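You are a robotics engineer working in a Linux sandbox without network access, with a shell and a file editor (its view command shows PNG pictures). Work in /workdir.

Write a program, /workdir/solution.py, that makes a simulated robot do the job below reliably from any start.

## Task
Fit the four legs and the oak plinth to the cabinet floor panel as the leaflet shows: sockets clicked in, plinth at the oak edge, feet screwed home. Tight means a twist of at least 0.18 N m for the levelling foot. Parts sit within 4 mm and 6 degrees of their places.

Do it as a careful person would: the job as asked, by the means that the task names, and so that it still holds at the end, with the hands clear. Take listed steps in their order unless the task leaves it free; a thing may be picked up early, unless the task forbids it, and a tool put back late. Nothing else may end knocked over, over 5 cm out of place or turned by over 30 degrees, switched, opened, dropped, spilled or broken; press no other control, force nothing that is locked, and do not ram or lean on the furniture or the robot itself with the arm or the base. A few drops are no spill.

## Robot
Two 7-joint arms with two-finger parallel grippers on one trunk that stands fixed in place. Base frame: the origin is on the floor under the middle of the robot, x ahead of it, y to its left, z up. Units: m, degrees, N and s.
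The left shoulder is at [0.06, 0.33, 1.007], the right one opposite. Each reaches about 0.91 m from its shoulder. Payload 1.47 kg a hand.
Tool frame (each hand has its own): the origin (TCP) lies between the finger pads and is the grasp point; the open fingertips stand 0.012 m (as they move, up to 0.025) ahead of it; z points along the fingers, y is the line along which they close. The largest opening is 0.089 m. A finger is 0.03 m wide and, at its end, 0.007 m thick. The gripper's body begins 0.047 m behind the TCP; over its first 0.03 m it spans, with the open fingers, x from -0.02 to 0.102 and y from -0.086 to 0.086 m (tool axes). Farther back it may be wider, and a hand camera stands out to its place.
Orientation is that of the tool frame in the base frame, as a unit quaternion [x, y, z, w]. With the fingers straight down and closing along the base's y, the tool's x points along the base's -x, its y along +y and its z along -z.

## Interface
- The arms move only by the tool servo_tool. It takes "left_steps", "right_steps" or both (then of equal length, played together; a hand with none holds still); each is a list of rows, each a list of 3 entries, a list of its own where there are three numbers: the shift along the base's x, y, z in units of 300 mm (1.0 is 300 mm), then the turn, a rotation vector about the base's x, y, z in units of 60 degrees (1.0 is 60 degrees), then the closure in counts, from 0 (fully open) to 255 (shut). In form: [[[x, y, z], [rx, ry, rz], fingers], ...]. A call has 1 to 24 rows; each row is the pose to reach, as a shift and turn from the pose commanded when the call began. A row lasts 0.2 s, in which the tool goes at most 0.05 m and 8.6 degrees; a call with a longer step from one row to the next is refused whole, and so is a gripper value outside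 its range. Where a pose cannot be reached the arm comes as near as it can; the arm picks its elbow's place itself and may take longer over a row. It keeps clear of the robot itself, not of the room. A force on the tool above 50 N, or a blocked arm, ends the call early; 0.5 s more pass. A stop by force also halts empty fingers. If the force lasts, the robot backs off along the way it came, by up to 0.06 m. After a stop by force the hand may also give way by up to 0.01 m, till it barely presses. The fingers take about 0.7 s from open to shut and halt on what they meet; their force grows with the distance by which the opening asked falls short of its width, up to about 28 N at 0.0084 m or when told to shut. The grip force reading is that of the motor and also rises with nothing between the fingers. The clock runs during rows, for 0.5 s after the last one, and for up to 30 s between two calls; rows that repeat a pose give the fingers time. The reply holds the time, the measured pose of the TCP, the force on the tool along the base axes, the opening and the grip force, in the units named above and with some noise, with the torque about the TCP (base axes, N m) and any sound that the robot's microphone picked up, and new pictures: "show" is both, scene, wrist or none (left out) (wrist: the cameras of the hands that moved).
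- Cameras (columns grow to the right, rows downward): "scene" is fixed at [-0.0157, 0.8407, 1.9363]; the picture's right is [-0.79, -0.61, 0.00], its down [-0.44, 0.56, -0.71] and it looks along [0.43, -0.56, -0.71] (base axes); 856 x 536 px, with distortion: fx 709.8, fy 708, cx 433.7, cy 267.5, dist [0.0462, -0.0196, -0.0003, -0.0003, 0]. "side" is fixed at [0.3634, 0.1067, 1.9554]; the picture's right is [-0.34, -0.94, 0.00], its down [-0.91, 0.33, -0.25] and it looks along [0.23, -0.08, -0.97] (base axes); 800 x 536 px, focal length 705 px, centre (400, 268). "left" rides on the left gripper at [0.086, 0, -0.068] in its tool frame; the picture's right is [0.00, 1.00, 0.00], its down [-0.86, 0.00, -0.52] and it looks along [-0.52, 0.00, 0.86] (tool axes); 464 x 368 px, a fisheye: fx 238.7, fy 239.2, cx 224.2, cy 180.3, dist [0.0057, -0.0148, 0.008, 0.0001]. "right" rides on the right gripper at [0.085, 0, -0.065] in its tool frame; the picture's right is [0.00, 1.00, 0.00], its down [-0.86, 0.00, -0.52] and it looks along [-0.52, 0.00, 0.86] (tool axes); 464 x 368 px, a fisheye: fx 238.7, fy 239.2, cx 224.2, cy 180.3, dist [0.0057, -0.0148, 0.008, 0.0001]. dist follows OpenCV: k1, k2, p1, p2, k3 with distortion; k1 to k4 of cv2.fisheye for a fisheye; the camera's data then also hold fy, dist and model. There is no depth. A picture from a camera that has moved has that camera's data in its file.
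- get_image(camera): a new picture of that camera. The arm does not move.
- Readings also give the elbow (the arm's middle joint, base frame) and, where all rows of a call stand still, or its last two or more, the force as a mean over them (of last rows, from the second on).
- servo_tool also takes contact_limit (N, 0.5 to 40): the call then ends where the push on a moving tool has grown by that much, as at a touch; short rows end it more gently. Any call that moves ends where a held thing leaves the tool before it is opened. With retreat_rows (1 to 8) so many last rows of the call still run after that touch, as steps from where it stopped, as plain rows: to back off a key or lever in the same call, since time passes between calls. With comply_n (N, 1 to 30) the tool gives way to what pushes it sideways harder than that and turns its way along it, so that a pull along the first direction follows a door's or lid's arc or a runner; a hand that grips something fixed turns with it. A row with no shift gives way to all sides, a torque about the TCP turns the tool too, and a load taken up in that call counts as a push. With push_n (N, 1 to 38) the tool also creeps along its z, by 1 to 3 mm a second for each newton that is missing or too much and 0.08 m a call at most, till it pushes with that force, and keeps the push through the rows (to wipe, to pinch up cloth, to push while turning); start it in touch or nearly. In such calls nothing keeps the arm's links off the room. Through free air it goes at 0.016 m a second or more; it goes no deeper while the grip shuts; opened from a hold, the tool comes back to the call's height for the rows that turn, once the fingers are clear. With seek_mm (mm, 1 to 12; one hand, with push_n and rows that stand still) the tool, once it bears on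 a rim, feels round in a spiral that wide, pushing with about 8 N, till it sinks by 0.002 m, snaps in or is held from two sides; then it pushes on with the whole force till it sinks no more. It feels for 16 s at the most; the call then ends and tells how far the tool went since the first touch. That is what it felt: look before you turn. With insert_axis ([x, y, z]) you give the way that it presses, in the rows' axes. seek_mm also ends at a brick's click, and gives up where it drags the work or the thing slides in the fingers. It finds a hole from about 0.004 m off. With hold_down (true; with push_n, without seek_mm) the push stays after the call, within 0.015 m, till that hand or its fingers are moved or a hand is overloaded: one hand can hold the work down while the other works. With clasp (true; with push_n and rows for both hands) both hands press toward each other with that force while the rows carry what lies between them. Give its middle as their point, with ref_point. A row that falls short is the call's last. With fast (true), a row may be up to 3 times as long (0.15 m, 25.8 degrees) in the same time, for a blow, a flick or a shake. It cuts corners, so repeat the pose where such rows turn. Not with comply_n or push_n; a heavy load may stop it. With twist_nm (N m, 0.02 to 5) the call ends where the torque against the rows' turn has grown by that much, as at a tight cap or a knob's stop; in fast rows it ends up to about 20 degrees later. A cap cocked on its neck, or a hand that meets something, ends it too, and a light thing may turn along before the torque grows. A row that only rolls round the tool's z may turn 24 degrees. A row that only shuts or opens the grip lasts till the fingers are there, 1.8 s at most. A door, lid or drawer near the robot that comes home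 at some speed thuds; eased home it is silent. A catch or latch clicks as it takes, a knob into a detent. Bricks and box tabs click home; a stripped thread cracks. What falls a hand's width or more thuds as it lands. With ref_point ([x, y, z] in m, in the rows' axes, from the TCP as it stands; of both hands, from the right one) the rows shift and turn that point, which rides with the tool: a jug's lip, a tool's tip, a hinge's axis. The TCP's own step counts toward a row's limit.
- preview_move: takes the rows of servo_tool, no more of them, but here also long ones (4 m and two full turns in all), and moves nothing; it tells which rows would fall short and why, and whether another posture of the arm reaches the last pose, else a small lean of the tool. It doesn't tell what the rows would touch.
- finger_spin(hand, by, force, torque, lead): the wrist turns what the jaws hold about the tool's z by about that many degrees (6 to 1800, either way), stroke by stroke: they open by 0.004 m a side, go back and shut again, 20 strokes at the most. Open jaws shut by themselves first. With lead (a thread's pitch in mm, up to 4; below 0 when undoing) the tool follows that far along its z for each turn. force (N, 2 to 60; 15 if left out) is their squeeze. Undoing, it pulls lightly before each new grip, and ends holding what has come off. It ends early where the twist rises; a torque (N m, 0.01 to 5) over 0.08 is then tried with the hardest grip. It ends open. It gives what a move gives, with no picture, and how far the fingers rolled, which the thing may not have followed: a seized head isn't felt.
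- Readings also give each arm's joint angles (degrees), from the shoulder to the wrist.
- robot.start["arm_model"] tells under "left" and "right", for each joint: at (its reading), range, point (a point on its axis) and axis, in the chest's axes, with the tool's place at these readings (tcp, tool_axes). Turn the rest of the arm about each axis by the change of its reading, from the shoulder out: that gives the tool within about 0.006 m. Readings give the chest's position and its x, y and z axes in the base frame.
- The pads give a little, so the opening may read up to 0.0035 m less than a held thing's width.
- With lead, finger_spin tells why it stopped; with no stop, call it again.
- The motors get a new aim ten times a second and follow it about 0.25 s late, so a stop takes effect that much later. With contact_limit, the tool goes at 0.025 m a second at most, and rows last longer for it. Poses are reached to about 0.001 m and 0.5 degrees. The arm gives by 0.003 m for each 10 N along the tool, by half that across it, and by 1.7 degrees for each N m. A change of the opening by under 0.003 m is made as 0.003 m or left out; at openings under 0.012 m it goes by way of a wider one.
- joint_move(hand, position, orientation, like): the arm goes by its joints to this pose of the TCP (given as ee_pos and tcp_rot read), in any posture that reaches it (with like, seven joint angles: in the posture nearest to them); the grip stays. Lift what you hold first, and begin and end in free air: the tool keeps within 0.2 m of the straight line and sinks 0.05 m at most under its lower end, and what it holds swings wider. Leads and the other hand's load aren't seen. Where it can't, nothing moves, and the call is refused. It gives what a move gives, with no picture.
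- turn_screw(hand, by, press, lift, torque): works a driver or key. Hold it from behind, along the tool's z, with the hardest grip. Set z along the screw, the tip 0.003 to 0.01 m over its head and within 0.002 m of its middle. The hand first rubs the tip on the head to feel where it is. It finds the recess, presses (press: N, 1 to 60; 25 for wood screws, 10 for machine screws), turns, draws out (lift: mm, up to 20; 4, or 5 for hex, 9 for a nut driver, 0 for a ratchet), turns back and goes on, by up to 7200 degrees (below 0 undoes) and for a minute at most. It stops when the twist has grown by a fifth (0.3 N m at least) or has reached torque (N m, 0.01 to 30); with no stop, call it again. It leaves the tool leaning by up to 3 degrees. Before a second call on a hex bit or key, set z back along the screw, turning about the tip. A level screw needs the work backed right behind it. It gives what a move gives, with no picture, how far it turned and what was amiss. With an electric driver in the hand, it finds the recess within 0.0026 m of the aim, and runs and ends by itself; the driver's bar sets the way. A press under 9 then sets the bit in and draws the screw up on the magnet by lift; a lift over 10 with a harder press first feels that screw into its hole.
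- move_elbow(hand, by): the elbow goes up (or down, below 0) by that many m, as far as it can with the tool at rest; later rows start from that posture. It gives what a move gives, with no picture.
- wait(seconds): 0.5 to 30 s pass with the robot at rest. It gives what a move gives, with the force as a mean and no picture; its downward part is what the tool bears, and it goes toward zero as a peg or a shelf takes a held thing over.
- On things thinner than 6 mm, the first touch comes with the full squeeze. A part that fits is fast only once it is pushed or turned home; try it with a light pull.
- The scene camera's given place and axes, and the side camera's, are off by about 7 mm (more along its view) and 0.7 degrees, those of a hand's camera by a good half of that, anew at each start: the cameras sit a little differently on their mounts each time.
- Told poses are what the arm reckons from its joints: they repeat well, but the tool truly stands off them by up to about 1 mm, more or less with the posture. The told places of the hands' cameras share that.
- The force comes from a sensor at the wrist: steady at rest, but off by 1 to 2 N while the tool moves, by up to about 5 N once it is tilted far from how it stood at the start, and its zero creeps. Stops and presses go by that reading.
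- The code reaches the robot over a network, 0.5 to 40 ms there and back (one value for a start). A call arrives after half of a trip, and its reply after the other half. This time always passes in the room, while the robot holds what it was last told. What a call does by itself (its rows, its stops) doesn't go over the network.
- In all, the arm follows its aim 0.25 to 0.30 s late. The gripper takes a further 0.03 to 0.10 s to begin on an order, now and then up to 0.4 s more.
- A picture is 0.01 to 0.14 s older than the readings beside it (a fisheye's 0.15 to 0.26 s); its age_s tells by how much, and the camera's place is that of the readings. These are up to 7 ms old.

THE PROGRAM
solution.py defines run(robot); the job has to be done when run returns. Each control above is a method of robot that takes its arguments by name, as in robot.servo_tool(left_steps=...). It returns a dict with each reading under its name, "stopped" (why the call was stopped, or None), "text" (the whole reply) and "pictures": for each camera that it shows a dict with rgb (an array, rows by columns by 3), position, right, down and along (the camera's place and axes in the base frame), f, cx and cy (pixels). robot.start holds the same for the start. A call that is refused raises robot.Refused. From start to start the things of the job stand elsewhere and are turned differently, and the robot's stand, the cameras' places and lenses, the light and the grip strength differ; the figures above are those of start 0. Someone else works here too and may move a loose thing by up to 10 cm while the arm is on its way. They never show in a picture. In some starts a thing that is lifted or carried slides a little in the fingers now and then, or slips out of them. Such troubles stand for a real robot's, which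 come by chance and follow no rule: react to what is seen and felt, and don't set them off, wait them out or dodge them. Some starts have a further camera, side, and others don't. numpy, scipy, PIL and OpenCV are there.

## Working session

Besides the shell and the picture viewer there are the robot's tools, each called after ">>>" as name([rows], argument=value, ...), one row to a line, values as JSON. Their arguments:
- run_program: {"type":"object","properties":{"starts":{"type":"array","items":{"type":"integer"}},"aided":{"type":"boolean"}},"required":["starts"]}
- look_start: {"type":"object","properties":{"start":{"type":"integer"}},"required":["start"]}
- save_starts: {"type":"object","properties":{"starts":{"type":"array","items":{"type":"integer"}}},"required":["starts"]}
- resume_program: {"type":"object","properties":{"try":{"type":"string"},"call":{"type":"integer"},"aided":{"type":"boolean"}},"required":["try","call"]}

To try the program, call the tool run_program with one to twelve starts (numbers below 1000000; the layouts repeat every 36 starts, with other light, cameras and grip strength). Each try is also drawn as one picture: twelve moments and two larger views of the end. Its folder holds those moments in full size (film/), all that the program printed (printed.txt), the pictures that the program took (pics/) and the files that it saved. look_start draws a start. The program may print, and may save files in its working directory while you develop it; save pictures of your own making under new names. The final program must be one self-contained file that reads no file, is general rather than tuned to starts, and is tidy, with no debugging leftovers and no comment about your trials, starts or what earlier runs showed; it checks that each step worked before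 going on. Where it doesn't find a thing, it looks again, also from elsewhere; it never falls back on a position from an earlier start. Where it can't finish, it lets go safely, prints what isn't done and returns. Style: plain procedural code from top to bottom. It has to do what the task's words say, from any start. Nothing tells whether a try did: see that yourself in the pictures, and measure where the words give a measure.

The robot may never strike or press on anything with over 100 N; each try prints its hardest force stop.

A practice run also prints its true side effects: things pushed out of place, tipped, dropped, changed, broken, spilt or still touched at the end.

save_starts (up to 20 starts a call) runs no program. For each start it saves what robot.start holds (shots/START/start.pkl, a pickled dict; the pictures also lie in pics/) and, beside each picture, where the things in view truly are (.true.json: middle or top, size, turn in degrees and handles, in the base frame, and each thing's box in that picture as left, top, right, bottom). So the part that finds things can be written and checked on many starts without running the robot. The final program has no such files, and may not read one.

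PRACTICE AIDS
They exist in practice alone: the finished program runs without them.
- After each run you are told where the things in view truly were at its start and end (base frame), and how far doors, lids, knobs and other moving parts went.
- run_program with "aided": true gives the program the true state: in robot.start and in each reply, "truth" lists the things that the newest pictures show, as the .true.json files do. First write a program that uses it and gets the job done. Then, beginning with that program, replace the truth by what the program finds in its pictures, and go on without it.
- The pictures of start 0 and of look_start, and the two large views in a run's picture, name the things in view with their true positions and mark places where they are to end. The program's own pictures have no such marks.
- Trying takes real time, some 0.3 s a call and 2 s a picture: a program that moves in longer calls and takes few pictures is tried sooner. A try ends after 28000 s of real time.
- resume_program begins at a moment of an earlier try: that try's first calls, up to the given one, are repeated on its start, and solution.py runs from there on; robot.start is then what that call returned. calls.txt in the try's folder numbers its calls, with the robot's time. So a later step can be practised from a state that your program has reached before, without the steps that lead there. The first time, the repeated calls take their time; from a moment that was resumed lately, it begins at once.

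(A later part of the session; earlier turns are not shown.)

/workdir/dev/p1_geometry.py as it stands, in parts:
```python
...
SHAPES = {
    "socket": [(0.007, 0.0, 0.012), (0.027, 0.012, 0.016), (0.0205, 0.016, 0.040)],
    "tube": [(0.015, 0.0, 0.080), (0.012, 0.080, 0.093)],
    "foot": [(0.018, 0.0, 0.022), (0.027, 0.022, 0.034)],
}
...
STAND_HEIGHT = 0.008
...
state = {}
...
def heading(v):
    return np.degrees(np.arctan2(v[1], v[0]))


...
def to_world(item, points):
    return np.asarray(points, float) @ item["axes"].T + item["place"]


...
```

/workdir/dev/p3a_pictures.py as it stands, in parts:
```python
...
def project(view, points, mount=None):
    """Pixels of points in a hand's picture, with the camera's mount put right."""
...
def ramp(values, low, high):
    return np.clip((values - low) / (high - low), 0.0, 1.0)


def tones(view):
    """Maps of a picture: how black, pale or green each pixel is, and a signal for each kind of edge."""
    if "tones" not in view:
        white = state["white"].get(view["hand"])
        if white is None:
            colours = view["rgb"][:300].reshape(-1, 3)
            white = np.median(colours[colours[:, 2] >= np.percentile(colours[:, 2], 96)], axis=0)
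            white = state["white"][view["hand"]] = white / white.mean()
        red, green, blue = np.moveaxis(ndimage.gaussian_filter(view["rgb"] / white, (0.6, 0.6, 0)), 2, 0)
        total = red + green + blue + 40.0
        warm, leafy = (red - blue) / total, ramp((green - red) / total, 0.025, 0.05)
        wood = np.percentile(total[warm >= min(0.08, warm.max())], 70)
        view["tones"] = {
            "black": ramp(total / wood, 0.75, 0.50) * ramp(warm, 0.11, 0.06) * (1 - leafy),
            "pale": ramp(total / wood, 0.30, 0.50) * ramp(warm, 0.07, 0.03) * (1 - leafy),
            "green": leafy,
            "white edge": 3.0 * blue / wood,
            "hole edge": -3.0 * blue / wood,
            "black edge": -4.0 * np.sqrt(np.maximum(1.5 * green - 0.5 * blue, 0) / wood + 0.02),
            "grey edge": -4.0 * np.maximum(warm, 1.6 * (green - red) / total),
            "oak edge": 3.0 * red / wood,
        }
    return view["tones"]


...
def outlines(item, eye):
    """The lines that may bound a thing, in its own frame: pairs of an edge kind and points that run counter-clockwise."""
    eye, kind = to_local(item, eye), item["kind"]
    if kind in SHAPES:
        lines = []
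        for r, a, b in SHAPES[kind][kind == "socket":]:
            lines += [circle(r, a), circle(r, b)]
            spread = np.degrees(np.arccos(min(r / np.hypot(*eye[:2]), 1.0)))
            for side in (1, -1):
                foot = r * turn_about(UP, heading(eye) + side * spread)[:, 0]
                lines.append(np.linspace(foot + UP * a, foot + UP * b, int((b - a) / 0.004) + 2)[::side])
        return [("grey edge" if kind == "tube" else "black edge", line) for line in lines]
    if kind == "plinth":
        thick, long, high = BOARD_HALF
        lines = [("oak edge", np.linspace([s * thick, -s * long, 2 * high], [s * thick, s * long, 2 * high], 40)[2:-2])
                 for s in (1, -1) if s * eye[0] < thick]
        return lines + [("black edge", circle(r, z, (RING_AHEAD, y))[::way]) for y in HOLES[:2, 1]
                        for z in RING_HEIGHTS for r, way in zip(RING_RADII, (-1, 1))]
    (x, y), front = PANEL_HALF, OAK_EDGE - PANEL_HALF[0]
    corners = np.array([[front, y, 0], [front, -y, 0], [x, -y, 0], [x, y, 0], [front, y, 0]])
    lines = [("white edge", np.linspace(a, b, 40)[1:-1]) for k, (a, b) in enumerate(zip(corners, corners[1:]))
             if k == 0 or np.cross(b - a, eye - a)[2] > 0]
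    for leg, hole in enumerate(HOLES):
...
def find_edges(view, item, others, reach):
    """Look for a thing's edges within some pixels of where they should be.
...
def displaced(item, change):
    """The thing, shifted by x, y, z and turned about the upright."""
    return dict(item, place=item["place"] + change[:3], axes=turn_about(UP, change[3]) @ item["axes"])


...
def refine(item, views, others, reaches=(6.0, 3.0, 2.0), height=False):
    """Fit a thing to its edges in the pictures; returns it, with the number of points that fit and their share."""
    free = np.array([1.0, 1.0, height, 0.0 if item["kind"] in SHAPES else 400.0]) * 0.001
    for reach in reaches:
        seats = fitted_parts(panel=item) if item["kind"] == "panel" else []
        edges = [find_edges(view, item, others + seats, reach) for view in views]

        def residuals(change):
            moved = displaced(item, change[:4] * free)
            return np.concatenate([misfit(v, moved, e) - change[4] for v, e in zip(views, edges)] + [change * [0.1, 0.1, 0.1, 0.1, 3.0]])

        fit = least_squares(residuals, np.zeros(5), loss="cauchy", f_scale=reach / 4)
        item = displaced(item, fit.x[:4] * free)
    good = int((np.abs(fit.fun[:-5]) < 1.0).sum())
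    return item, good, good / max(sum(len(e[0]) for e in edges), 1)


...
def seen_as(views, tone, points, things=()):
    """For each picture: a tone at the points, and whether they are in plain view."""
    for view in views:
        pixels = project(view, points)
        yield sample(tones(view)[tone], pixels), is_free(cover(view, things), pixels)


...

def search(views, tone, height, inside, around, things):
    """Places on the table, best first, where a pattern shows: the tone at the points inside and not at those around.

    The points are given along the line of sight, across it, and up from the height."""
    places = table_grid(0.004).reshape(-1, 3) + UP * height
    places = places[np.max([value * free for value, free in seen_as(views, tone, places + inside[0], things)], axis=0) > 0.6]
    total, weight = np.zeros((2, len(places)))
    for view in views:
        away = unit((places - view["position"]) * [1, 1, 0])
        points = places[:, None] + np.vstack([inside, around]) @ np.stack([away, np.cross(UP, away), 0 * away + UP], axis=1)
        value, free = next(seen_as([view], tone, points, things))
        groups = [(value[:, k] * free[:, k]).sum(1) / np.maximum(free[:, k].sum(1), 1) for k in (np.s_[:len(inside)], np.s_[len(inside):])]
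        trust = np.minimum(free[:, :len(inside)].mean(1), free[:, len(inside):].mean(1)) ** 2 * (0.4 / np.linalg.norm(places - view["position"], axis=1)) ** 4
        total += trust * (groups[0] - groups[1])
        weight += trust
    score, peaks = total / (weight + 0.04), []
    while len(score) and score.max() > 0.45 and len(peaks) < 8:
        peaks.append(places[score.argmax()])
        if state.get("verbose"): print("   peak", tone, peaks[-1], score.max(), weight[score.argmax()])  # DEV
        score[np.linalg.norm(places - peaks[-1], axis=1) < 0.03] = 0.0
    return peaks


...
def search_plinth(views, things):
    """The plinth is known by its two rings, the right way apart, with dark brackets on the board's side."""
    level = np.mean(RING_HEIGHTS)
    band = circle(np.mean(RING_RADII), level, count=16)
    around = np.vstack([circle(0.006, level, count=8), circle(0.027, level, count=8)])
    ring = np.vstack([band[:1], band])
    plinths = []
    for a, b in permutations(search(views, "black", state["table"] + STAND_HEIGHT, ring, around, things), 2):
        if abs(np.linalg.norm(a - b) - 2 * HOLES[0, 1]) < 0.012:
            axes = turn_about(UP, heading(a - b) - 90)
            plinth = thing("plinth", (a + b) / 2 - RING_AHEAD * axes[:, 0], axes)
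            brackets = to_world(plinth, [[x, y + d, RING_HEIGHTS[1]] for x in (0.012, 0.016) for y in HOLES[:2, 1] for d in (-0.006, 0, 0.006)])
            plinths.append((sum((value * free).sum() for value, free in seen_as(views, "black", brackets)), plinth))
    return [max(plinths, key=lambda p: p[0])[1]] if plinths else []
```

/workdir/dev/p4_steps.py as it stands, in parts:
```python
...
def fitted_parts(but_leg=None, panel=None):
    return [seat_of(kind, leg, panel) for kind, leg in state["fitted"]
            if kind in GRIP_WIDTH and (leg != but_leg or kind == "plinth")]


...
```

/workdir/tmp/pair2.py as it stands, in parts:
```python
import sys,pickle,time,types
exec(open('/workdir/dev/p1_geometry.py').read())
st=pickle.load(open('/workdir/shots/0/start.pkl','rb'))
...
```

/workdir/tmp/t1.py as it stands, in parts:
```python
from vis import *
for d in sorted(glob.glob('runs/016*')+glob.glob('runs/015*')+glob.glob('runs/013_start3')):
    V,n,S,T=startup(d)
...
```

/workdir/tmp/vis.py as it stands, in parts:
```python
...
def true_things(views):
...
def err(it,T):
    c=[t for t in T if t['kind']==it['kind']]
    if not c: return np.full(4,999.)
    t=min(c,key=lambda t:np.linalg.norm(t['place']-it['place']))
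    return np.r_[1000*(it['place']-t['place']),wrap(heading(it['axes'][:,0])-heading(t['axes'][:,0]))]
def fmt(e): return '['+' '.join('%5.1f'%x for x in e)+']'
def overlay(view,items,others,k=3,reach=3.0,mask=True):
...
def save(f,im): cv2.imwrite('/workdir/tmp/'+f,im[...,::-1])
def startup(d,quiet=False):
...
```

View /workdir/tmp/a.png

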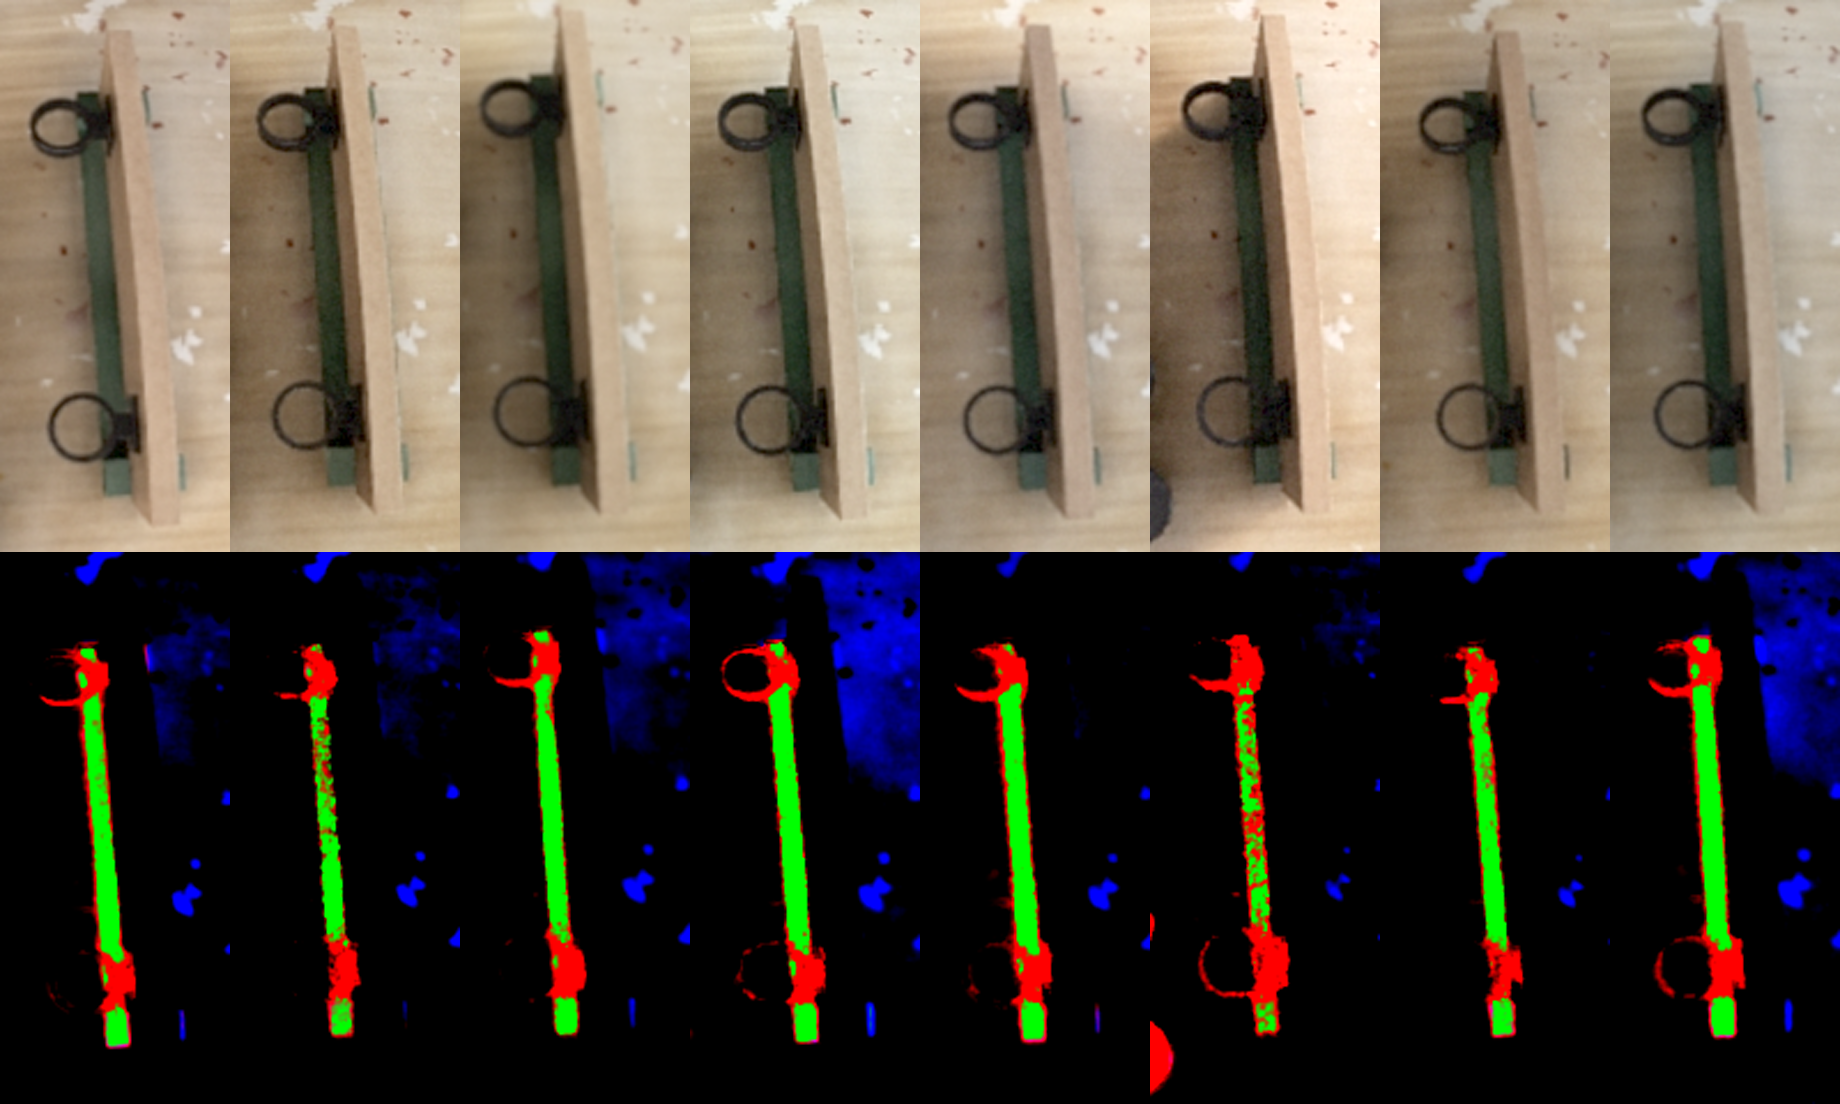

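```bash
cd /workdir/tmp && python3 - <<'E'
p='/workdir/dev/p3a_pictures.py'; s=open(p).read()
s=s.replace('''            "green": leafy,
''','''            "green": leafy,
            "thin": ramp(total / ndimage.grey_closing(total, 9), 0.9, 0.6),
''')
s=s.replace("def search(views, tone, height, inside, around, things):","def search(views, tone, height, inside, around, things, least=0.45):")
s=s.replace("score.max() > 0.45 and","score.max() > least and")
s=s.replace('''search(views, "black", state["table"] + STAND_HEIGHT, ring, around, things), 2)''','''search(views, "thin", state["table"] + STAND_HEIGHT, band, around, things, 0.2), 2)''')
s=s.replace('''    ring = np.vstack([band[:1], band])
''','')
s=s.replace('''    places = places[np.max([value * free for value, free in seen_as(views, tone, places + inside[0], things)], axis=0) > 0.6]
''','''    places = places[np.max([value * free for value, free in seen_as(views, tone, places[:, None] + inside[::9], things)], axis=(0, 2)) > 0.6]
''')
open(p,'w').write(s)
E
cat > t5.py <<'E'
from vis import *
for d in sorted(glob.glob('runs/016*')):
    V,n,S,T=startup(d,True); t0=time.time(); state['verbose']=True
    things=[state['panel']]
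    P=search_plinth(S,things); print(d[-12:],'plinth',[fmt(err(p,T)) for p in P],end=' ')
    if P:
        p,g,sh=refine(P[0],S,[],height=True); print(fmt(err(p,T)),g,'%.2f'%sh,end=''); things.append(p)
    print(' %.1f'%(time.time()-t0))
E
python3 t5.py | cut -c1-110
```

```text
   peak thin [ 0.8081 -0.404   0.7486] 0.637259748881685 1.3753521417819587
   peak thin [ 0.6201 -0.404   0.7486] 0.5654402262537886 2.060524836750189
   peak thin [ 0.8161 -0.14    0.7486] 0.5456494471038418 0.26583429361245026
   peak thin [ 0.8161 -0.104   0.7486] 0.4633224255935183 0.37379110742225596
   peak thin [0.4681 0.316  0.7486] 0.4333562549940086 0.6822984393557321
   peak thin [ 0.9921 -0.036   0.7486] 0.36513577131673214 0.16988924816129986
   peak thin [0.4881 0.292  0.7486] 0.3333103771277443 0.7411096114023374
   peak thin [ 0.5641 -0.268   0.7486] 0.3317179304767548 0.3775755446494044
016_start103 plinth ['[ -0.9   2.0   0.6   0.0]'] [ -0.3   0.7   0.3  -0.1] 237 0.77 0.4
   peak thin [ 0.8121 -0.404   0.7486] 0.6114616067206728 1.3481667582560726
   peak thin [0.4681 0.316  0.7486] 0.44106263551877867 0.6779568959486866
   peak thin [ 0.6201 -0.404   0.7486] 0.4109528766679545 2.0718526851525603
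   peak thin [0.4441 0.108  0.7486] 0.40709501804012216 0.4650862066593994
   peak thin [ 0.4881 -0.284   0.7486] 0.38276190812544203 1.0254064849814861
   peak thin [0.4521 0.288  0.7486] 0.3620220618613746 0.39872284116527823
   peak thin [ 0.4881 -0.08    0.7486] 0.3463311462404135 1.5610071599779318
   peak thin [0.4881 0.284  0.7486] 0.3438644992095382 0.7609060897004839
/016_start39 plinth ['[  1.1   2.0   0.6   0.0]'] [  0.4   1.1  -0.1   0.0] 238 0.76 0.4
   peak thin [ 0.8081 -0.404   0.7484] 0.5622534156342719 1.3664288507772215
   peak thin [0.4521 0.292  0.7484] 0.44059446701940874 0.3038410245331529
   peak thin [ 0.6201 -0.404   0.7484] 0.4384176675297104 2.0501580678720313
   peak thin [0.4481 0.108  0.7484] 0.4052638510076317 0.39998626173069785
   peak thin [0.4761 0.312  0.7484] 0.39647378861072513 0.9925039743863437
   peak thin [0.4641 0.08   0.7484] 0.3719090822781267 1.01191272192739
   peak thin [ 0.9601 -0.14    0.7484] 0.35437277728663735 0.2721182480513364
   peak thin [0.4921 0.096  0.7484] 0.3494308028979923 1.4669597721734866
/016_start45 plinth ['[ -0.9   2.0   0.4   0.0]'] [  0.4   1.3  -1.4  -0.1] 237 0.74 0.4
   peak thin [ 0.8121 -0.404   0.7485] 0.521973473733975 1.351603219168198
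   peak thin [0.4681 0.32   0.7485] 0.4286124243790979 0.680933635843795
   peak thin [ 0.6201 -0.404   0.7485] 0.4019789829203737 2.062774897343788
   peak thin [0.9521 0.036  0.7485] 0.3797854418856269 0.23228974808875238
   peak thin [0.4521 0.288  0.7485] 0.37300288935095294 0.3721154460654383
   peak thin [0.4881 0.284  0.7485] 0.37212235405487837 0.7881996331000722
   peak thin [ 0.4881 -0.076   0.7485] 0.3496588180451396 1.5331015365370884
   peak thin [0.4881 0.072  0.7485] 0.3456680686364205 1.3559981908266114
/016_start54 plinth ['[  1.1   2.0   0.5   0.0]'] [  0.1   0.8   0.8  -0.0] 222 0.70 0.4
   peak thin [ 0.8121 -0.404   0.7478] 0.5099889426894625 1.3401381021938077
   peak thin [0.4681 0.324  0.7478] 0.5012019593425735 0.6816541746557627
   peak thin [ 0.6201 -0.404   0.7478] 0.49020057716053395 2.034655785828112
   peak thin [ 0.9721 -0.132   0.7478] 0.44379149660556516 0.25506281702551475
   peak thin [0.4521 0.292  0.7478] 0.3463978689210228 0.2824843867751999
   peak thin [0.4921 0.296  0.7478] 0.3403862004468448 0.8567988567262321
   peak thin [ 0.9921 -0.008   0.7478] 0.31940542828674334 0.07336713822844695
   peak thin [0.4881 0.576  0.7478] 0.31335465308457944 0.1374408401664048
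/016_start60 plinth ['[  1.1   2.0  -0.2   0.0]'] [ -0.2   1.0  -0.7  -0.2] 219 0.71 0.4
   peak thin [ 0.8081 -0.404   0.748 ] 0.4915454465108421 1.365001037181593
   peak thin [ 0.6201 -0.404   0.748 ] 0.4275216034603861 2.050073984494353
   peak thin [0.9561 0.012  0.748 ] 0.42393897291975685 0.21568491726862446
   peak thin [0.4681 0.32   0.748 ] 0.41878789756449336 0.682260933399729
   peak thin [0.4481 0.292  0.748 ] 0.3966243430830613 0.28069654200487537
   peak thin [ 0.4601 -0.088   0.748 ] 0.37732189253164683 1.180119975598012
   peak thin [0.4881 0.072  0.748 ] 0.33459476555271783 1.3315862110231464
   peak thin [0.4481 0.108  0.748 ] 0.31908615312490907 0.664905417334261
/016_start65 plinth ['[ -0.9   2.0   0.0   0.0]'] [ -1.0   1.8   0.3  -0.1] 206 0.66 0.4
   peak thin [ 0.8121 -0.404   0.7487] 0.5213522176336802 1.3826982658636764
   peak thin [ 0.6201 -0.404   0.7487] 0.5002347409588936 2.146277016733634
   peak thin [0.4801 0.312  0.7487] 0.376445750301965 1.0515450063806977
   peak thin [ 0.9281 -0.084   0.7487] 0.3754650919218223 0.7182227848797261
   peak thin [0.5001 0.336  0.7487] 0.3358976470941101 1.1285765303795108
   peak thin [ 1.0161 -0.076   0.7487] 0.3257840990799088 0.17595738598611624
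   peak thin [0.6161 0.048  0.7487] 0.32215618126245904 0.20613146914185446
   peak thin [ 1.0521 -0.344   0.7487] 0.3213575502291167 0.11504433269661221
/016_start70 plinth ['[  1.1   2.0   0.7   0.0]'] [  0.4   1.3   0.9   0.0] 195 0.63 0.4
   peak thin [ 0.8121 -0.404   0.7487] 0.5543807207941991 1.351235778774626
   peak thin [0.4761 0.316  0.7487] 0.4517873274655372 1.0097122308669437
   peak thin [ 0.6201 -0.404   0.7487] 0.4137677468341169 2.06306379947093
   peak thin [0.4921 0.288  0.7487] 0.38596732820759305 0.9160687395141737
   peak thin [0.4641 0.084  0.7487] 0.3730854780013136 1.0409332408051621
   peak thin [ 0.4561 -0.072   0.7487] 0.35621296641106287 1.0314213788869888
   peak thin [0.4561 0.288  0.7487] 0.3529712573954338 0.404469162710207
   peak thin [0.5041 0.336  0.7487] 0.31293160940566955 1.149311124793011
/016_start80 plinth ['[  1.1   2.0   0.7   0.0]'] [  0.5   0.6  -0.2  -0.1] 224 0.71 0.4
```

```bash
cd /workdir/tmp && cat > t6.py <<'E'
from vis import *
ims=[]
for d in sorted(glob.glob('runs/016*')):
    V,n,S,T=startup(d,True); o=d[-8:]
    for v in V[n:]:
        kind=v['tag'].replace('at',''); c=[t for t in T if t['kind']==kind]
        t=min(c,key=lambda t:np.linalg.norm(t['place'][:2]-v['tool'][0][:2]))
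        it=displaced(t,np.array([0.002,-0.002,state['table']-0.74,0]))
        oth=[x for x in T if x is not t and x['kind']!='panel']
        q,g,sh=refine(it,[v],oth,(10.,5.,3.)); e=err(q,T); a=np.radians(heading(v['tool'][1][:,1])+90)
        o+=' %s%s %3d %.2f'%(v['tag'][:3],fmt([e[0]*np.cos(a)+e[1]*np.sin(a),-e[0]*np.sin(a)+e[1]*np.cos(a)]).replace('  ',' '),g,sh)
        if d.endswith('54') and len(ims)<12: ims.append(overlay(v,[q],oth,3,mask=False)[(60 if kind=='plinth' else 330)-60:(60 if kind=='plinth' else 330)+600,330:930])
    print(o)
save('a.png',np.vstack([np.hstack([ims[i] for i in r]) for r in ((1,5,7),(8,9,11))]))
E
python3 t6.py
```

```text
start103 foo[ -0.9 -1.2]  59 0.97 atf[ -1.2 -1.3]  49 0.83 foo[ -1.4 -0.3]  53 0.85 atf[ -1.5 -0.4]  41 0.73 pli[ -1.2  1.1] 113 0.92 atp[ -1.2  1.1]  56 0.76 soc[ -0.0 -1.1]  61 0.90 ats[ -0.3 -1.1]  49 0.78 tub[ 2.3 -1.2]  75 0.87 att[ 0.4 -0.9]  38 0.78 tub[ 2.4 -1.9]  97 0.92 att[ 0.8 -1.7]  62 0.69
_start39 foo[ 0.2 -0.7]  56 0.90 atf[ -0.3 -0.8]  45 0.82 foo[ -0.2 -0.5]  47 0.77 atf[ 0.3 -0.6]  33 0.59 pli[ -0.6  0.5] 122 0.98 atp[ -0.7  0.8]  65 0.90 soc[ 0.3 -0.5]  58 0.87 ats[ 0.6 -0.5]  59 0.87 tub[ 2.8 -1.2]  78 0.76 att[ 3.4 -1.0]  69 0.75 tub[ 2.8 -0.8]  66 0.80 att[ 2.8 -1.3]  42 0.78
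_start45 foo[ 1.1 -0.6]  55 0.90 atf[ 1.5 -1.3]  38 0.68 foo[ 1.3 -0.3]  47 0.80 atf[ 1.9  0.7]  30 0.60 pli[ -0.0  0.7] 101 0.93 atp[ -0.0  0.9]  43 0.88 soc[ -0.3  0.0]  58 0.88 ats[ -0.2 -0.2]  56 0.92 tub[ 1.1  0.3]  64 0.80 att[ -1.7  0.3]  55 0.86 tub[ 1.8  0.1]  88 0.84 att[ -0.3 -0.1]  52 0.58
_start54 foo[ 1.0 -0.7]  48 0.80 atf[ 0.7 -0.8]  38 0.66 foo[ -0.4  0.0]  43 0.74 atf[ -1.1 -2.8]  19 0.38 pli[ 0.1  1.0] 113 0.96 atp[ -0.2  1.1]  57 0.85 soc[ -0.8 -0.4]  55 0.85 ats[ -0.5 -0.9]  46 0.71 tub[ 0.7 -0.7]  80 0.78 att[ -0.3 -1.1]  54 0.59 tub[ 2.1 -1.0]  85 0.83 att[ -0.2 -1.2]  61 0.70
_start60 foo[ -0.1  0.3]  56 0.92 atf[ -0.2  0.3]  48 0.80 foo[ -0.1 -0.6]  49 0.84 atf[ -0.7 -0.9]  33 0.60 pli[ -0.6  1.4] 115 0.93 atp[ -0.6  1.1]  56 0.88 soc[ 0.3 -0.1]  57 0.88 ats[ 0.3 -0.5]  52 0.75 tub[ 2.0 -0.3]  87 0.88 att[ -0.3 -0.2]  42 0.72 tub[ 1.6 -0.0]  75 0.82 att[ -1.1  0.0]  60 0.81
_start65 foo[ -0.4 -0.1]  52 0.87 atf[ -0.7 -0.1]  42 0.74 foo[ -1.2  0.5]  46 0.77 atf[ -1.5  0.5]  36 0.67 pli[ -1.0  1.2] 112 0.99 atp[ -1.3  1.1]  55 0.93 soc[ -0.9 -0.5]  54 0.82 ats[ -1.1 -0.6]  59 0.88 tub[ 1.8 -1.2]  87 0.84 att[ -1.0 -1.7]  57 0.61 tub[ 1.7 -1.3]  79 0.85 att[ 2.7 -1.0]  46 0.62
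_start70 foo[ 0.5 -0.2]  55 0.92 atf[ 0.7 -0.3]  44 0.79 foo[ 0.7  0.6]  47 0.76 atf[ -0.4  0.2]  33 0.57 pli[ -0.3  1.7] 123 0.95 atp[ 6.4 -11.2]  60 0.72 soc[ 0.0  0.2]  62 0.97 ats[ 0.0  0.2]  60 0.91 tub[ 2.3 -0.3]  85 0.83 att[ 2.1 -0.2]  60 0.62 tub[ 1.6 -0.8]  95 0.92 att[ 1.5 -1.0]  77 0.79
_start80 foo[ 1.4 -1.3]  58 0.95 atf[ 1.8 -1.3]  40 0.71 foo[ 1.3 -0.8]  41 0.67 atf[ 1.1 -0.8]  28 0.53 pli[ -0.0  0.6] 111 0.95 atp[ -0.3  0.7]  60 0.86 soc[ 1.0 -0.1]  55 0.83 ats[ 1.2  0.1]  57 0.88 tub[ 3.3  0.2]  87 0.82 att[ 0.6  0.2]  59 0.69 tub[ 3.6  0.2]  92 0.88 att[ 1.3  0.1]  60 0.67
```

View /workdir/tmp/a.png

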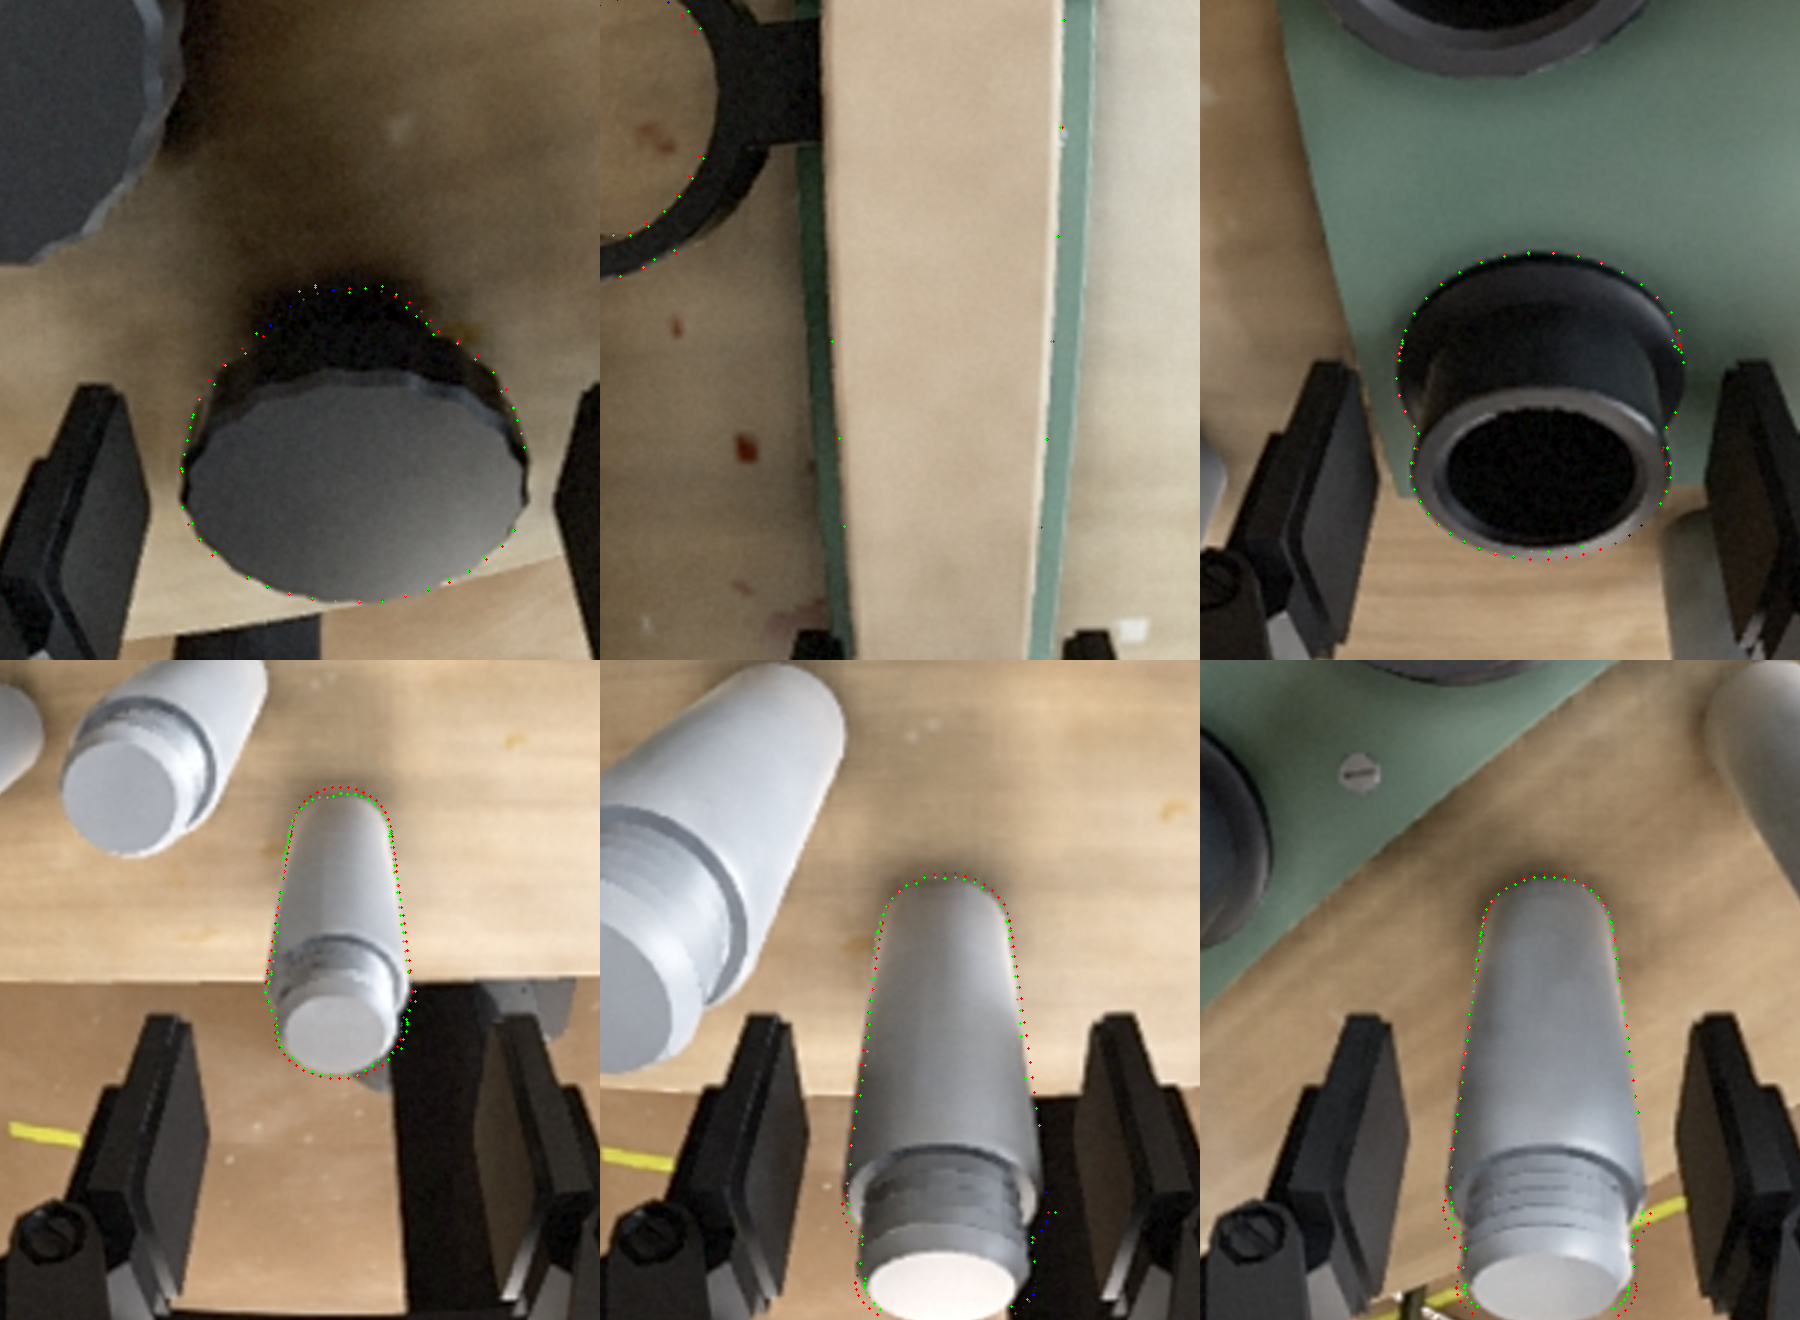

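```bash
cd /workdir/tmp && cat > t7.py <<'E'
from vis import *
SH={'tube':[(0.0135,0.0,0.002),(0.015,0.002,0.077),(0.012,0.077,0.089),(0.010,0.089,0.093)],
    'foot':[(0.017,0.0,0.022),(0.0265,0.022,0.033),(0.0255,0.033,0.034)],
    'socket':[(0.007,0.0,0.012),(0.027,0.012,0.016),(0.0205,0.016,0.039),(0.0195,0.039,0.040)]}
SHAPES.update(SH)
D=[]
for d in sorted(glob.glob('runs/016*')):
    V,n,S,T=startup(d,True); D.append((V,n,T,dict(state)))
for kind in SH:
  for it in range(3):
    obs=[];k=0
    for V,n,T,st in D:
        state.update(st)
        for t in [t for t in T if t['kind']==kind]:
            vs=[v for v in V[n:] if v['tag'].replace('at','')==kind and np.linalg.norm(t['place'][:2]-v['tool'][0][:2])<0.01]
            if not vs: continue
            vs+= [v for v in V if v not in [] and v['tag'] in('survey',)] if 0 else []
            oth=[x for x in T if x is not t and x['kind']!='panel']
            item=displaced(t,np.array([0,0,state['table']-0.74,0]))
            for v in vs+[v for v in V[n:] if not any(v is w for w in vs) and 0.02<np.linalg.norm(t['place'][:2]-v['tool'][0][:2])<0.15]:
                e=find_edges(v,item,oth,4.0 if it==0 else 2.5); obs.append((k,v,item,state['mount'][v['hand']],[x[e[3]] for x in e[:3]]))
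            k+=1
    sh=np.array(SHAPES[kind]); Z=np.r_[sh[0,1],sh[:,2]]; R=sh[:,0]; m=len(R)
    def res(x):
        r,z=x[:m],x[m:2*m+1]; xy=x[2*m+1:].reshape(-1,2); out=[]
        for k,v,item,mount,(p,nn,px) in obs:
            rad=np.hypot(p[:,0],p[:,1]); i=np.abs(rad[:,None]-R).argmin(1)
            q=np.c_[p[:,:2]*(r[i]/rad)[:,None]+xy[k],np.interp(p[:,2],Z,z)]
            out.append(((project(v,to_world(item,q),mount)-px)*nn).sum(1))
        return np.concatenate(out+[(r-R)*300,(z-Z)*300,xy.ravel()*3000,[(z[0]-Z[0])*1e5,(z[-1]-Z[-1])*1e5]])
    f=least_squares(res,np.r_[R,Z,np.zeros(2*k)],loss='soft_l1',f_scale=0.5,x_scale=0.001)
    r,z=f.x[:m],f.x[m:2*m+1]; SHAPES[kind]=[(r[i],z[i],z[i+1]) for i in range(m)]
    print(kind,r*1000,z*1000,'mad',np.median(np.abs(f.fun)),len(f.fun))
E
python3 t7.py
```

```text
tube [13.6105 14.9629 11.8101  9.8861] [ 0.0018  1.6453 76.234  89.3888 92.7926] mad 0.446278763914765 5762
tube [13.7327 15.0389 11.8489  9.8001] [ 0.0033  1.565  75.9845 89.3577 92.7854] mad 0.35656261509248866 5738
tube [13.7746 15.0741 11.8758  9.7466] [ 0.0049  1.5232 75.8452 89.3208 92.781 ] mad 0.3488159622561725 5735
foot [17.1404 26.6691 25.9958] [-0.0044 22.2262 33.3301 34.0001] mad 0.46464765227276694 4330
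foot [17.122  26.6833 26.1056] [-0.0071 22.2741 33.41   33.9982] mad 0.40132830362544486 4497
foot [17.1086 26.6709 26.1695] [-0.0095 22.2809 33.48   33.9942] mad 0.3964796257465003 4705
socket [ 7.     26.6609 20.7518 20.0065] [ 0.     11.6296 16.5206 39.1468 39.9982] mad 0.40746931482575177 2901
socket [ 7.     26.6156 20.7589 20.1955] [ 0.     11.5908 16.6504 39.2787 39.9946] mad 0.3418402987566871 2954
socket [ 7.     26.5937 20.7268 20.3639] [ 0.     11.5999 16.7083 39.381  39.9271] mad 0.3332975854422256 3126
```

```bash
cd /workdir/tmp && python3 - <<'E'
p='/workdir/dev/p1_geometry.py'; s=open(p).read()
s=s.replace('''    "socket": [(0.007, 0.0, 0.012), (0.027, 0.012, 0.016), (0.0205, 0.016, 0.040)],
    "tube": [(0.015, 0.0, 0.080), (0.012, 0.080, 0.093)],
    "foot": [(0.018, 0.0, 0.022), (0.027, 0.022, 0.034)],''','''    "socket": [(0.007, 0.0, 0.012), (0.0267, 0.012, 0.0165), (0.0205, 0.0165, 0.040)],
    "tube": [(0.0137, 0.0, 0.0015), (0.015, 0.0015, 0.076), (0.012, 0.076, 0.089), (0.0098, 0.089, 0.093)],
    "foot": [(0.0175, 0.0, 0.022), (0.0265, 0.022, 0.034)],''')
open(p,'w').write(s)
p='/workdir/dev/p3a_pictures.py'; s=open(p).read()
s=s.replace('''for r, a, b in SHAPES[kind][kind == "socket":]:''','''for r, a, b in SHAPES[kind][kind != "tube":]:''')
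s=s.replace("[s * thick, s * long, 2 * high], 40)[2:-2])","[s * thick, s * long, 2 * high], 80)[3:-3])")
s=s.replace("good = int((np.abs(fit.fun[:-5]) < 1.0).sum())","good = int((np.abs(fit.fun[:-5]) < 1.3).sum())")
open(p,'w').write(s)
E
cat > t6.py <<'E'
from vis import *
R={};N={}
rng=np.random.default_rng(0)
for d in sorted(glob.glob('runs/016*')):
    V,n,S,T=startup(d,True)
    for v in V[n:]:
        kind=v['tag'].replace('at',''); c=[t for t in T if t['kind']==kind]
        t=min(c,key=lambda t:np.linalg.norm(t['place'][:2]-v['tool'][0][:2]))
        oth=[x for x in T if x is not t and x['kind']!='panel']; a=np.radians(heading(v['tool'][1][:,1])+90)
        for dist in (0.002,0.005,0.009,0.015,0.03,0.06):
            b=rng.uniform(0,6.3); it=displaced(t,np.array([dist*np.cos(b),dist*np.sin(b),state['table']-0.74,0]))
            q,g,sh=refine(it,[v],oth); e=err(q,[t]); e=[e[0]*np.cos(a)+e[1]*np.sin(a),-e[0]*np.sin(a)+e[1]*np.cos(a)]
            if np.hypot(*e)<3.5: R.setdefault(v['tag'],[]).append([*e,g,sh,dist])
            else: N.setdefault(v['tag'],[]).append([np.hypot(*e),g,sh,dist])
for k in R:
    r=np.array(R[k]); nn=np.array(N[k]); r2=r[r[:,4]<0.003]
    print('%9s'%k,len(r2),'mean',fmt(r2[:,:2].mean(0)),'sd',fmt(r2[:,:2].std(0)),'min n %d share %.2f | neg max share'%(r2[:,2].min(),r2[:,3].min()),[tuple(x) for x in np.round(nn[np.argsort(-nn[:,2])[:3]],3).tolist()])
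E
python3 t6.py
```

```text
     foot 16 mean [  0.4  -0.3] sd [  0.8   0.6] min n 35 share 0.73 | neg max share [(62.294, 7.0, 0.875, 0.06), (4.55, 28.0, 0.571, 0.015), (6.15, 22.0, 0.449, 0.015)]
   atfoot 16 mean [  0.4  -0.5] sd [  0.9   0.6] min n 19 share 0.49 | neg max share [(7.089, 20.0, 0.541, 0.009), (63.429, 14.0, 0.538, 0.06), (3.738, 19.0, 0.5, 0.005)]
   plinth 8 mean [ -0.4   1.1] sd [  0.5   0.4] min n 148 share 0.93 | neg max share [(12.168, 95.0, 0.693, 0.015), (31.942, 102.0, 0.576, 0.03), (12.806, 97.0, 0.574, 0.015)]
 atplinth 8 mean [ -0.6   1.2] sd [  0.5   0.6] min n 61 share 0.80 | neg max share [(20.344, 58.0, 0.547, 0.005), (4.675, 39.0, 0.494, 0.009), (13.97, 37.0, 0.389, 0.015)]
   socket 8 mean [  0.2  -0.3] sd [  0.6   0.4] min n 53 share 0.83 | neg max share [(3.605, 48.0, 0.75, 0.009), (4.078, 39.0, 0.619, 0.009), (3.884, 39.0, 0.591, 0.009)]
 atsocket 8 mean [  0.2  -0.5] sd [  0.6   0.4] min n 54 share 0.82 | neg max share [(5.611, 39.0, 0.672, 0.009), (4.855, 25.0, 0.51, 0.009), (4.226, 26.0, 0.491, 0.005)]
     tube 16 mean [  0.2  -0.6] sd [  0.7   0.6] min n 82 share 0.88 | neg max share [(14.126, 52.0, 0.468, 0.015), (66.956, 31.0, 0.425, 0.06), (10.898, 30.0, 0.349, 0.015)]
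   attube 16 mean [  0.2  -0.6] sd [  0.8   0.6] min n 54 share 0.75 | neg max share [(7.285, 31.0, 0.554, 0.009), (8.815, 50.0, 0.543, 0.015), (6.021, 40.0, 0.526, 0.015)]
```

```bash
cd /workdir/tmp && python3 - <<'E'
p='/workdir/dev/p3a_pictures.py'; s=open(p).read()
s=s.replace('''        view["tones"] = {''','''        colourful = np.maximum(warm, 1.6 * (green - red) / total)
        view["tones"] = {''')
s=s.replace('''"black edge": -4.0 * np.sqrt(np.maximum(1.5 * green - 0.5 * blue, 0) / wood + 0.02),''','''"black edge": -3.0 * (np.sqrt(np.maximum(1.5 * green - 0.5 * blue, 0) / wood + 0.02) + colourful),''')
s=s.replace('''-4.0 * np.maximum(warm, 1.6 * (green - red) / total),''','''-4.0 * colourful,''')
open(p,'w').write(s)
E
python3 t6.py | cut -c1-90; cat > t8.py <<'E'
from vis import *
rng=np.random.default_rng(0); ims=[]
for d in sorted(glob.glob('runs/015*')):
    V,n,S,T=startup(d,True); o=d[-7:]; E=[]
    for v in V[n:]:
        if v['tag']!='panel': continue
        t=[x for x in true_things([v]) if x['kind']=='panel']
        if not t: print('no truth',v['file']); continue
        state['fitted']=v['world']['fitted']; loose=v['world']['loose']
        b=rng.uniform(0,6.3); it=displaced(t[0],np.array([0.006*np.cos(b),0.006*np.sin(b),state['table']-0.74,rng.uniform(-2,2)]))
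        q,g,sh=refine(it,[v],loose,(12.,6.,3.,2.)); e=err(q,t); state['panel']=q
        o+=' %s%s%s %d %.2f'%(v['hand'][0],v['load']['kind'][0] if v['load'] else '-',fmt(e[[0,1,3]]).replace('  ',' '),g,sh)
        if d.endswith('17'): ims.append(overlay(v,[q],loose+fitted_parts(),1))
    print(o)
save('a.png',np.vstack([np.hstack(ims[i:i+4]) for i in (2,6,10,14)]))
E
python3 t8.py
```

```text
     foot 16 mean [  0.3  -0.5] sd [  0.8   0.5] min n 43 share 0.90 | neg max share [(63.
   atfoot 16 mean [  0.0  -0.4] sd [  0.9   0.6] min n 33 share 0.85 | neg max share [(7.8
   plinth 8 mean [ -0.4   1.1] sd [  0.5   0.4] min n 150 share 0.95 | neg max share [(9.4
 atplinth 8 mean [ -0.7   1.2] sd [  0.5   0.6] min n 60 share 0.81 | neg max share [(28.1
   socket 8 mean [  0.1  -0.3] sd [  0.6   0.4] min n 59 share 0.89 | neg max share [(3.76
 atsocket 8 mean [  0.1  -0.5] sd [  0.6   0.4] min n 60 share 0.97 | neg max share [(5.61
     tube 16 mean [  0.2  -0.6] sd [  0.7   0.6] min n 82 share 0.88 | neg max share [(14.
   attube 16 mean [  0.2  -0.6] sd [  0.8   0.6] min n 54 share 0.75 | neg max share [(7.2
start11 ls[ 0.9  0.1  0.4] 159 1.00 ls[ 0.1 -0.0  0.5] 255 1.00 ls[ 0.2  0.5  0.3] 139 1.00 rs[ -0.1  0.5 -0.1] 180 1.00 lt[ 0.6  1.1 -0.2] 429 1.00 rt[ -0.9  1.6 -0.1] 312 1.00 lt[ 0.6 -0.2 -0.2] 397 1.00 rt[ -0.9  0.9 -0.1] 49 1.00 r-[ -0.7 -0.5  0.4] 359 1.00 rp[ 1.7 -0.2  0.3] 147 1.00 rf[ -0.6 -0.6  0.3] 261 1.00 rf[ -0.7 -1.0  0.3] 211 1.00 rf[ -1.0 -1.2  0.3] 219 1.00 rf[ 0.4 -0.1  0.4] 66 1.00 r-[ -0.1 -1.5  0.2] 139 1.00 r-[ -0.3 -1.9  0.4] 175 1.00 l-[ 0.9 -0.2  0.5] 186 0.99 l-[ 1.0  0.3  0.5] 278 0.99
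start17 ls[ -0.8  0.6 -0.4] 145 1.00 ls[ -0.5  1.3 -0.3] 186 1.00 ls[ 0.1  0.8  0.5] 171 1.00 rs[ 0.4 -0.1  0.5] 120 1.00 lt[ -0.6  0.5  0.5] 317 1.00 lt[ 0.3  0.5 -0.1] 317 1.00 rt[ -0.5  0.9 -0.1] 239 1.00 lt[ -0.4  0.5 -0.1] 331 1.00 r-[ 0.5 -0.1  0.1] 365 1.00 rp[ 0.1  1.4 -0.2] 127 1.00 rf[ 0.2 -0.4  0.1] 274 1.00 rf[ 0.5 -1.2  0.1] 211 0.97 rf[ 0.3 -0.3  0.1] 231 1.00 rf[ 0.5  0.6  0.2] 107 1.00 r-[ 1.0 -0.2  0.1] 139 1.00 r-[ 1.2 -0.3  0.2] 179 0.99 l-[ 0.4 -0.2  0.3] 175 1.00 l-[ 0.1 -0.2  0.3] 277 1.00
_start5 ls[ 0.4 -0.1  0.2] 147 1.00 ls[ -0.3 -0.4  0.3] 203 1.00 ls[ 0.3 -0.1  0.3] 213 1.00 ls[ 1.2 -0.8  0.3] 21 1.00 lt[ 0.1 -0.6  0.3] 304 1.00 lt[ 0.5 -0.2  0.2] 377 1.00 rt[ -0.2  0.3  0.1] 257 1.00 rt[ 0.7  0.2  0.3] 162 1.00 r-[ 0.9 -0.5  0.4] 362 1.00 rp[ 0.2 -0.1 -0.2] 148 0.99 rf[ 0.6 -1.2  0.4] 267 1.00 rf[ 0.5 -1.2  0.4] 204 1.00 rf[ 0.4 -0.7  0.3] 236 1.00 rf[ 1.3 -1.9  0.4] 92 1.00 r-[ 1.8 -0.7  0.4] 139 1.00 r-[ 1.0 -1.0  0.4] 178 1.00 l-[ 1.4 -0.8  0.4] 178 0.99 l-[ 0.4 -0.7  0.6] 273 0.99
_start8 ls[ 0.7  1.9  0.3] 143 1.00 ls[ 1.3  1.4  0.3] 141 1.00 ls[ -1.4 -0.9 -0.1] 195 1.00 rs[ -0.1  0.6 -0.0] 203 1.00 lt[ 0.0  0.8  0.0] 305 1.00 rt[ -0.4  0.9 -0.0] 277 1.00 rt[ -0.3  0.3 -0.0] 364 1.00 lt[ 0.6 -0.2 -0.1] 254 1.00 r-[ 0.6  0.1  0.4] 355 1.00 rp[ 1.8  2.3  0.4] 153 0.99 rf[ 0.8  0.4  0.4] 289 1.00 rf[ -0.1 -0.2  0.4] 198 1.00
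```

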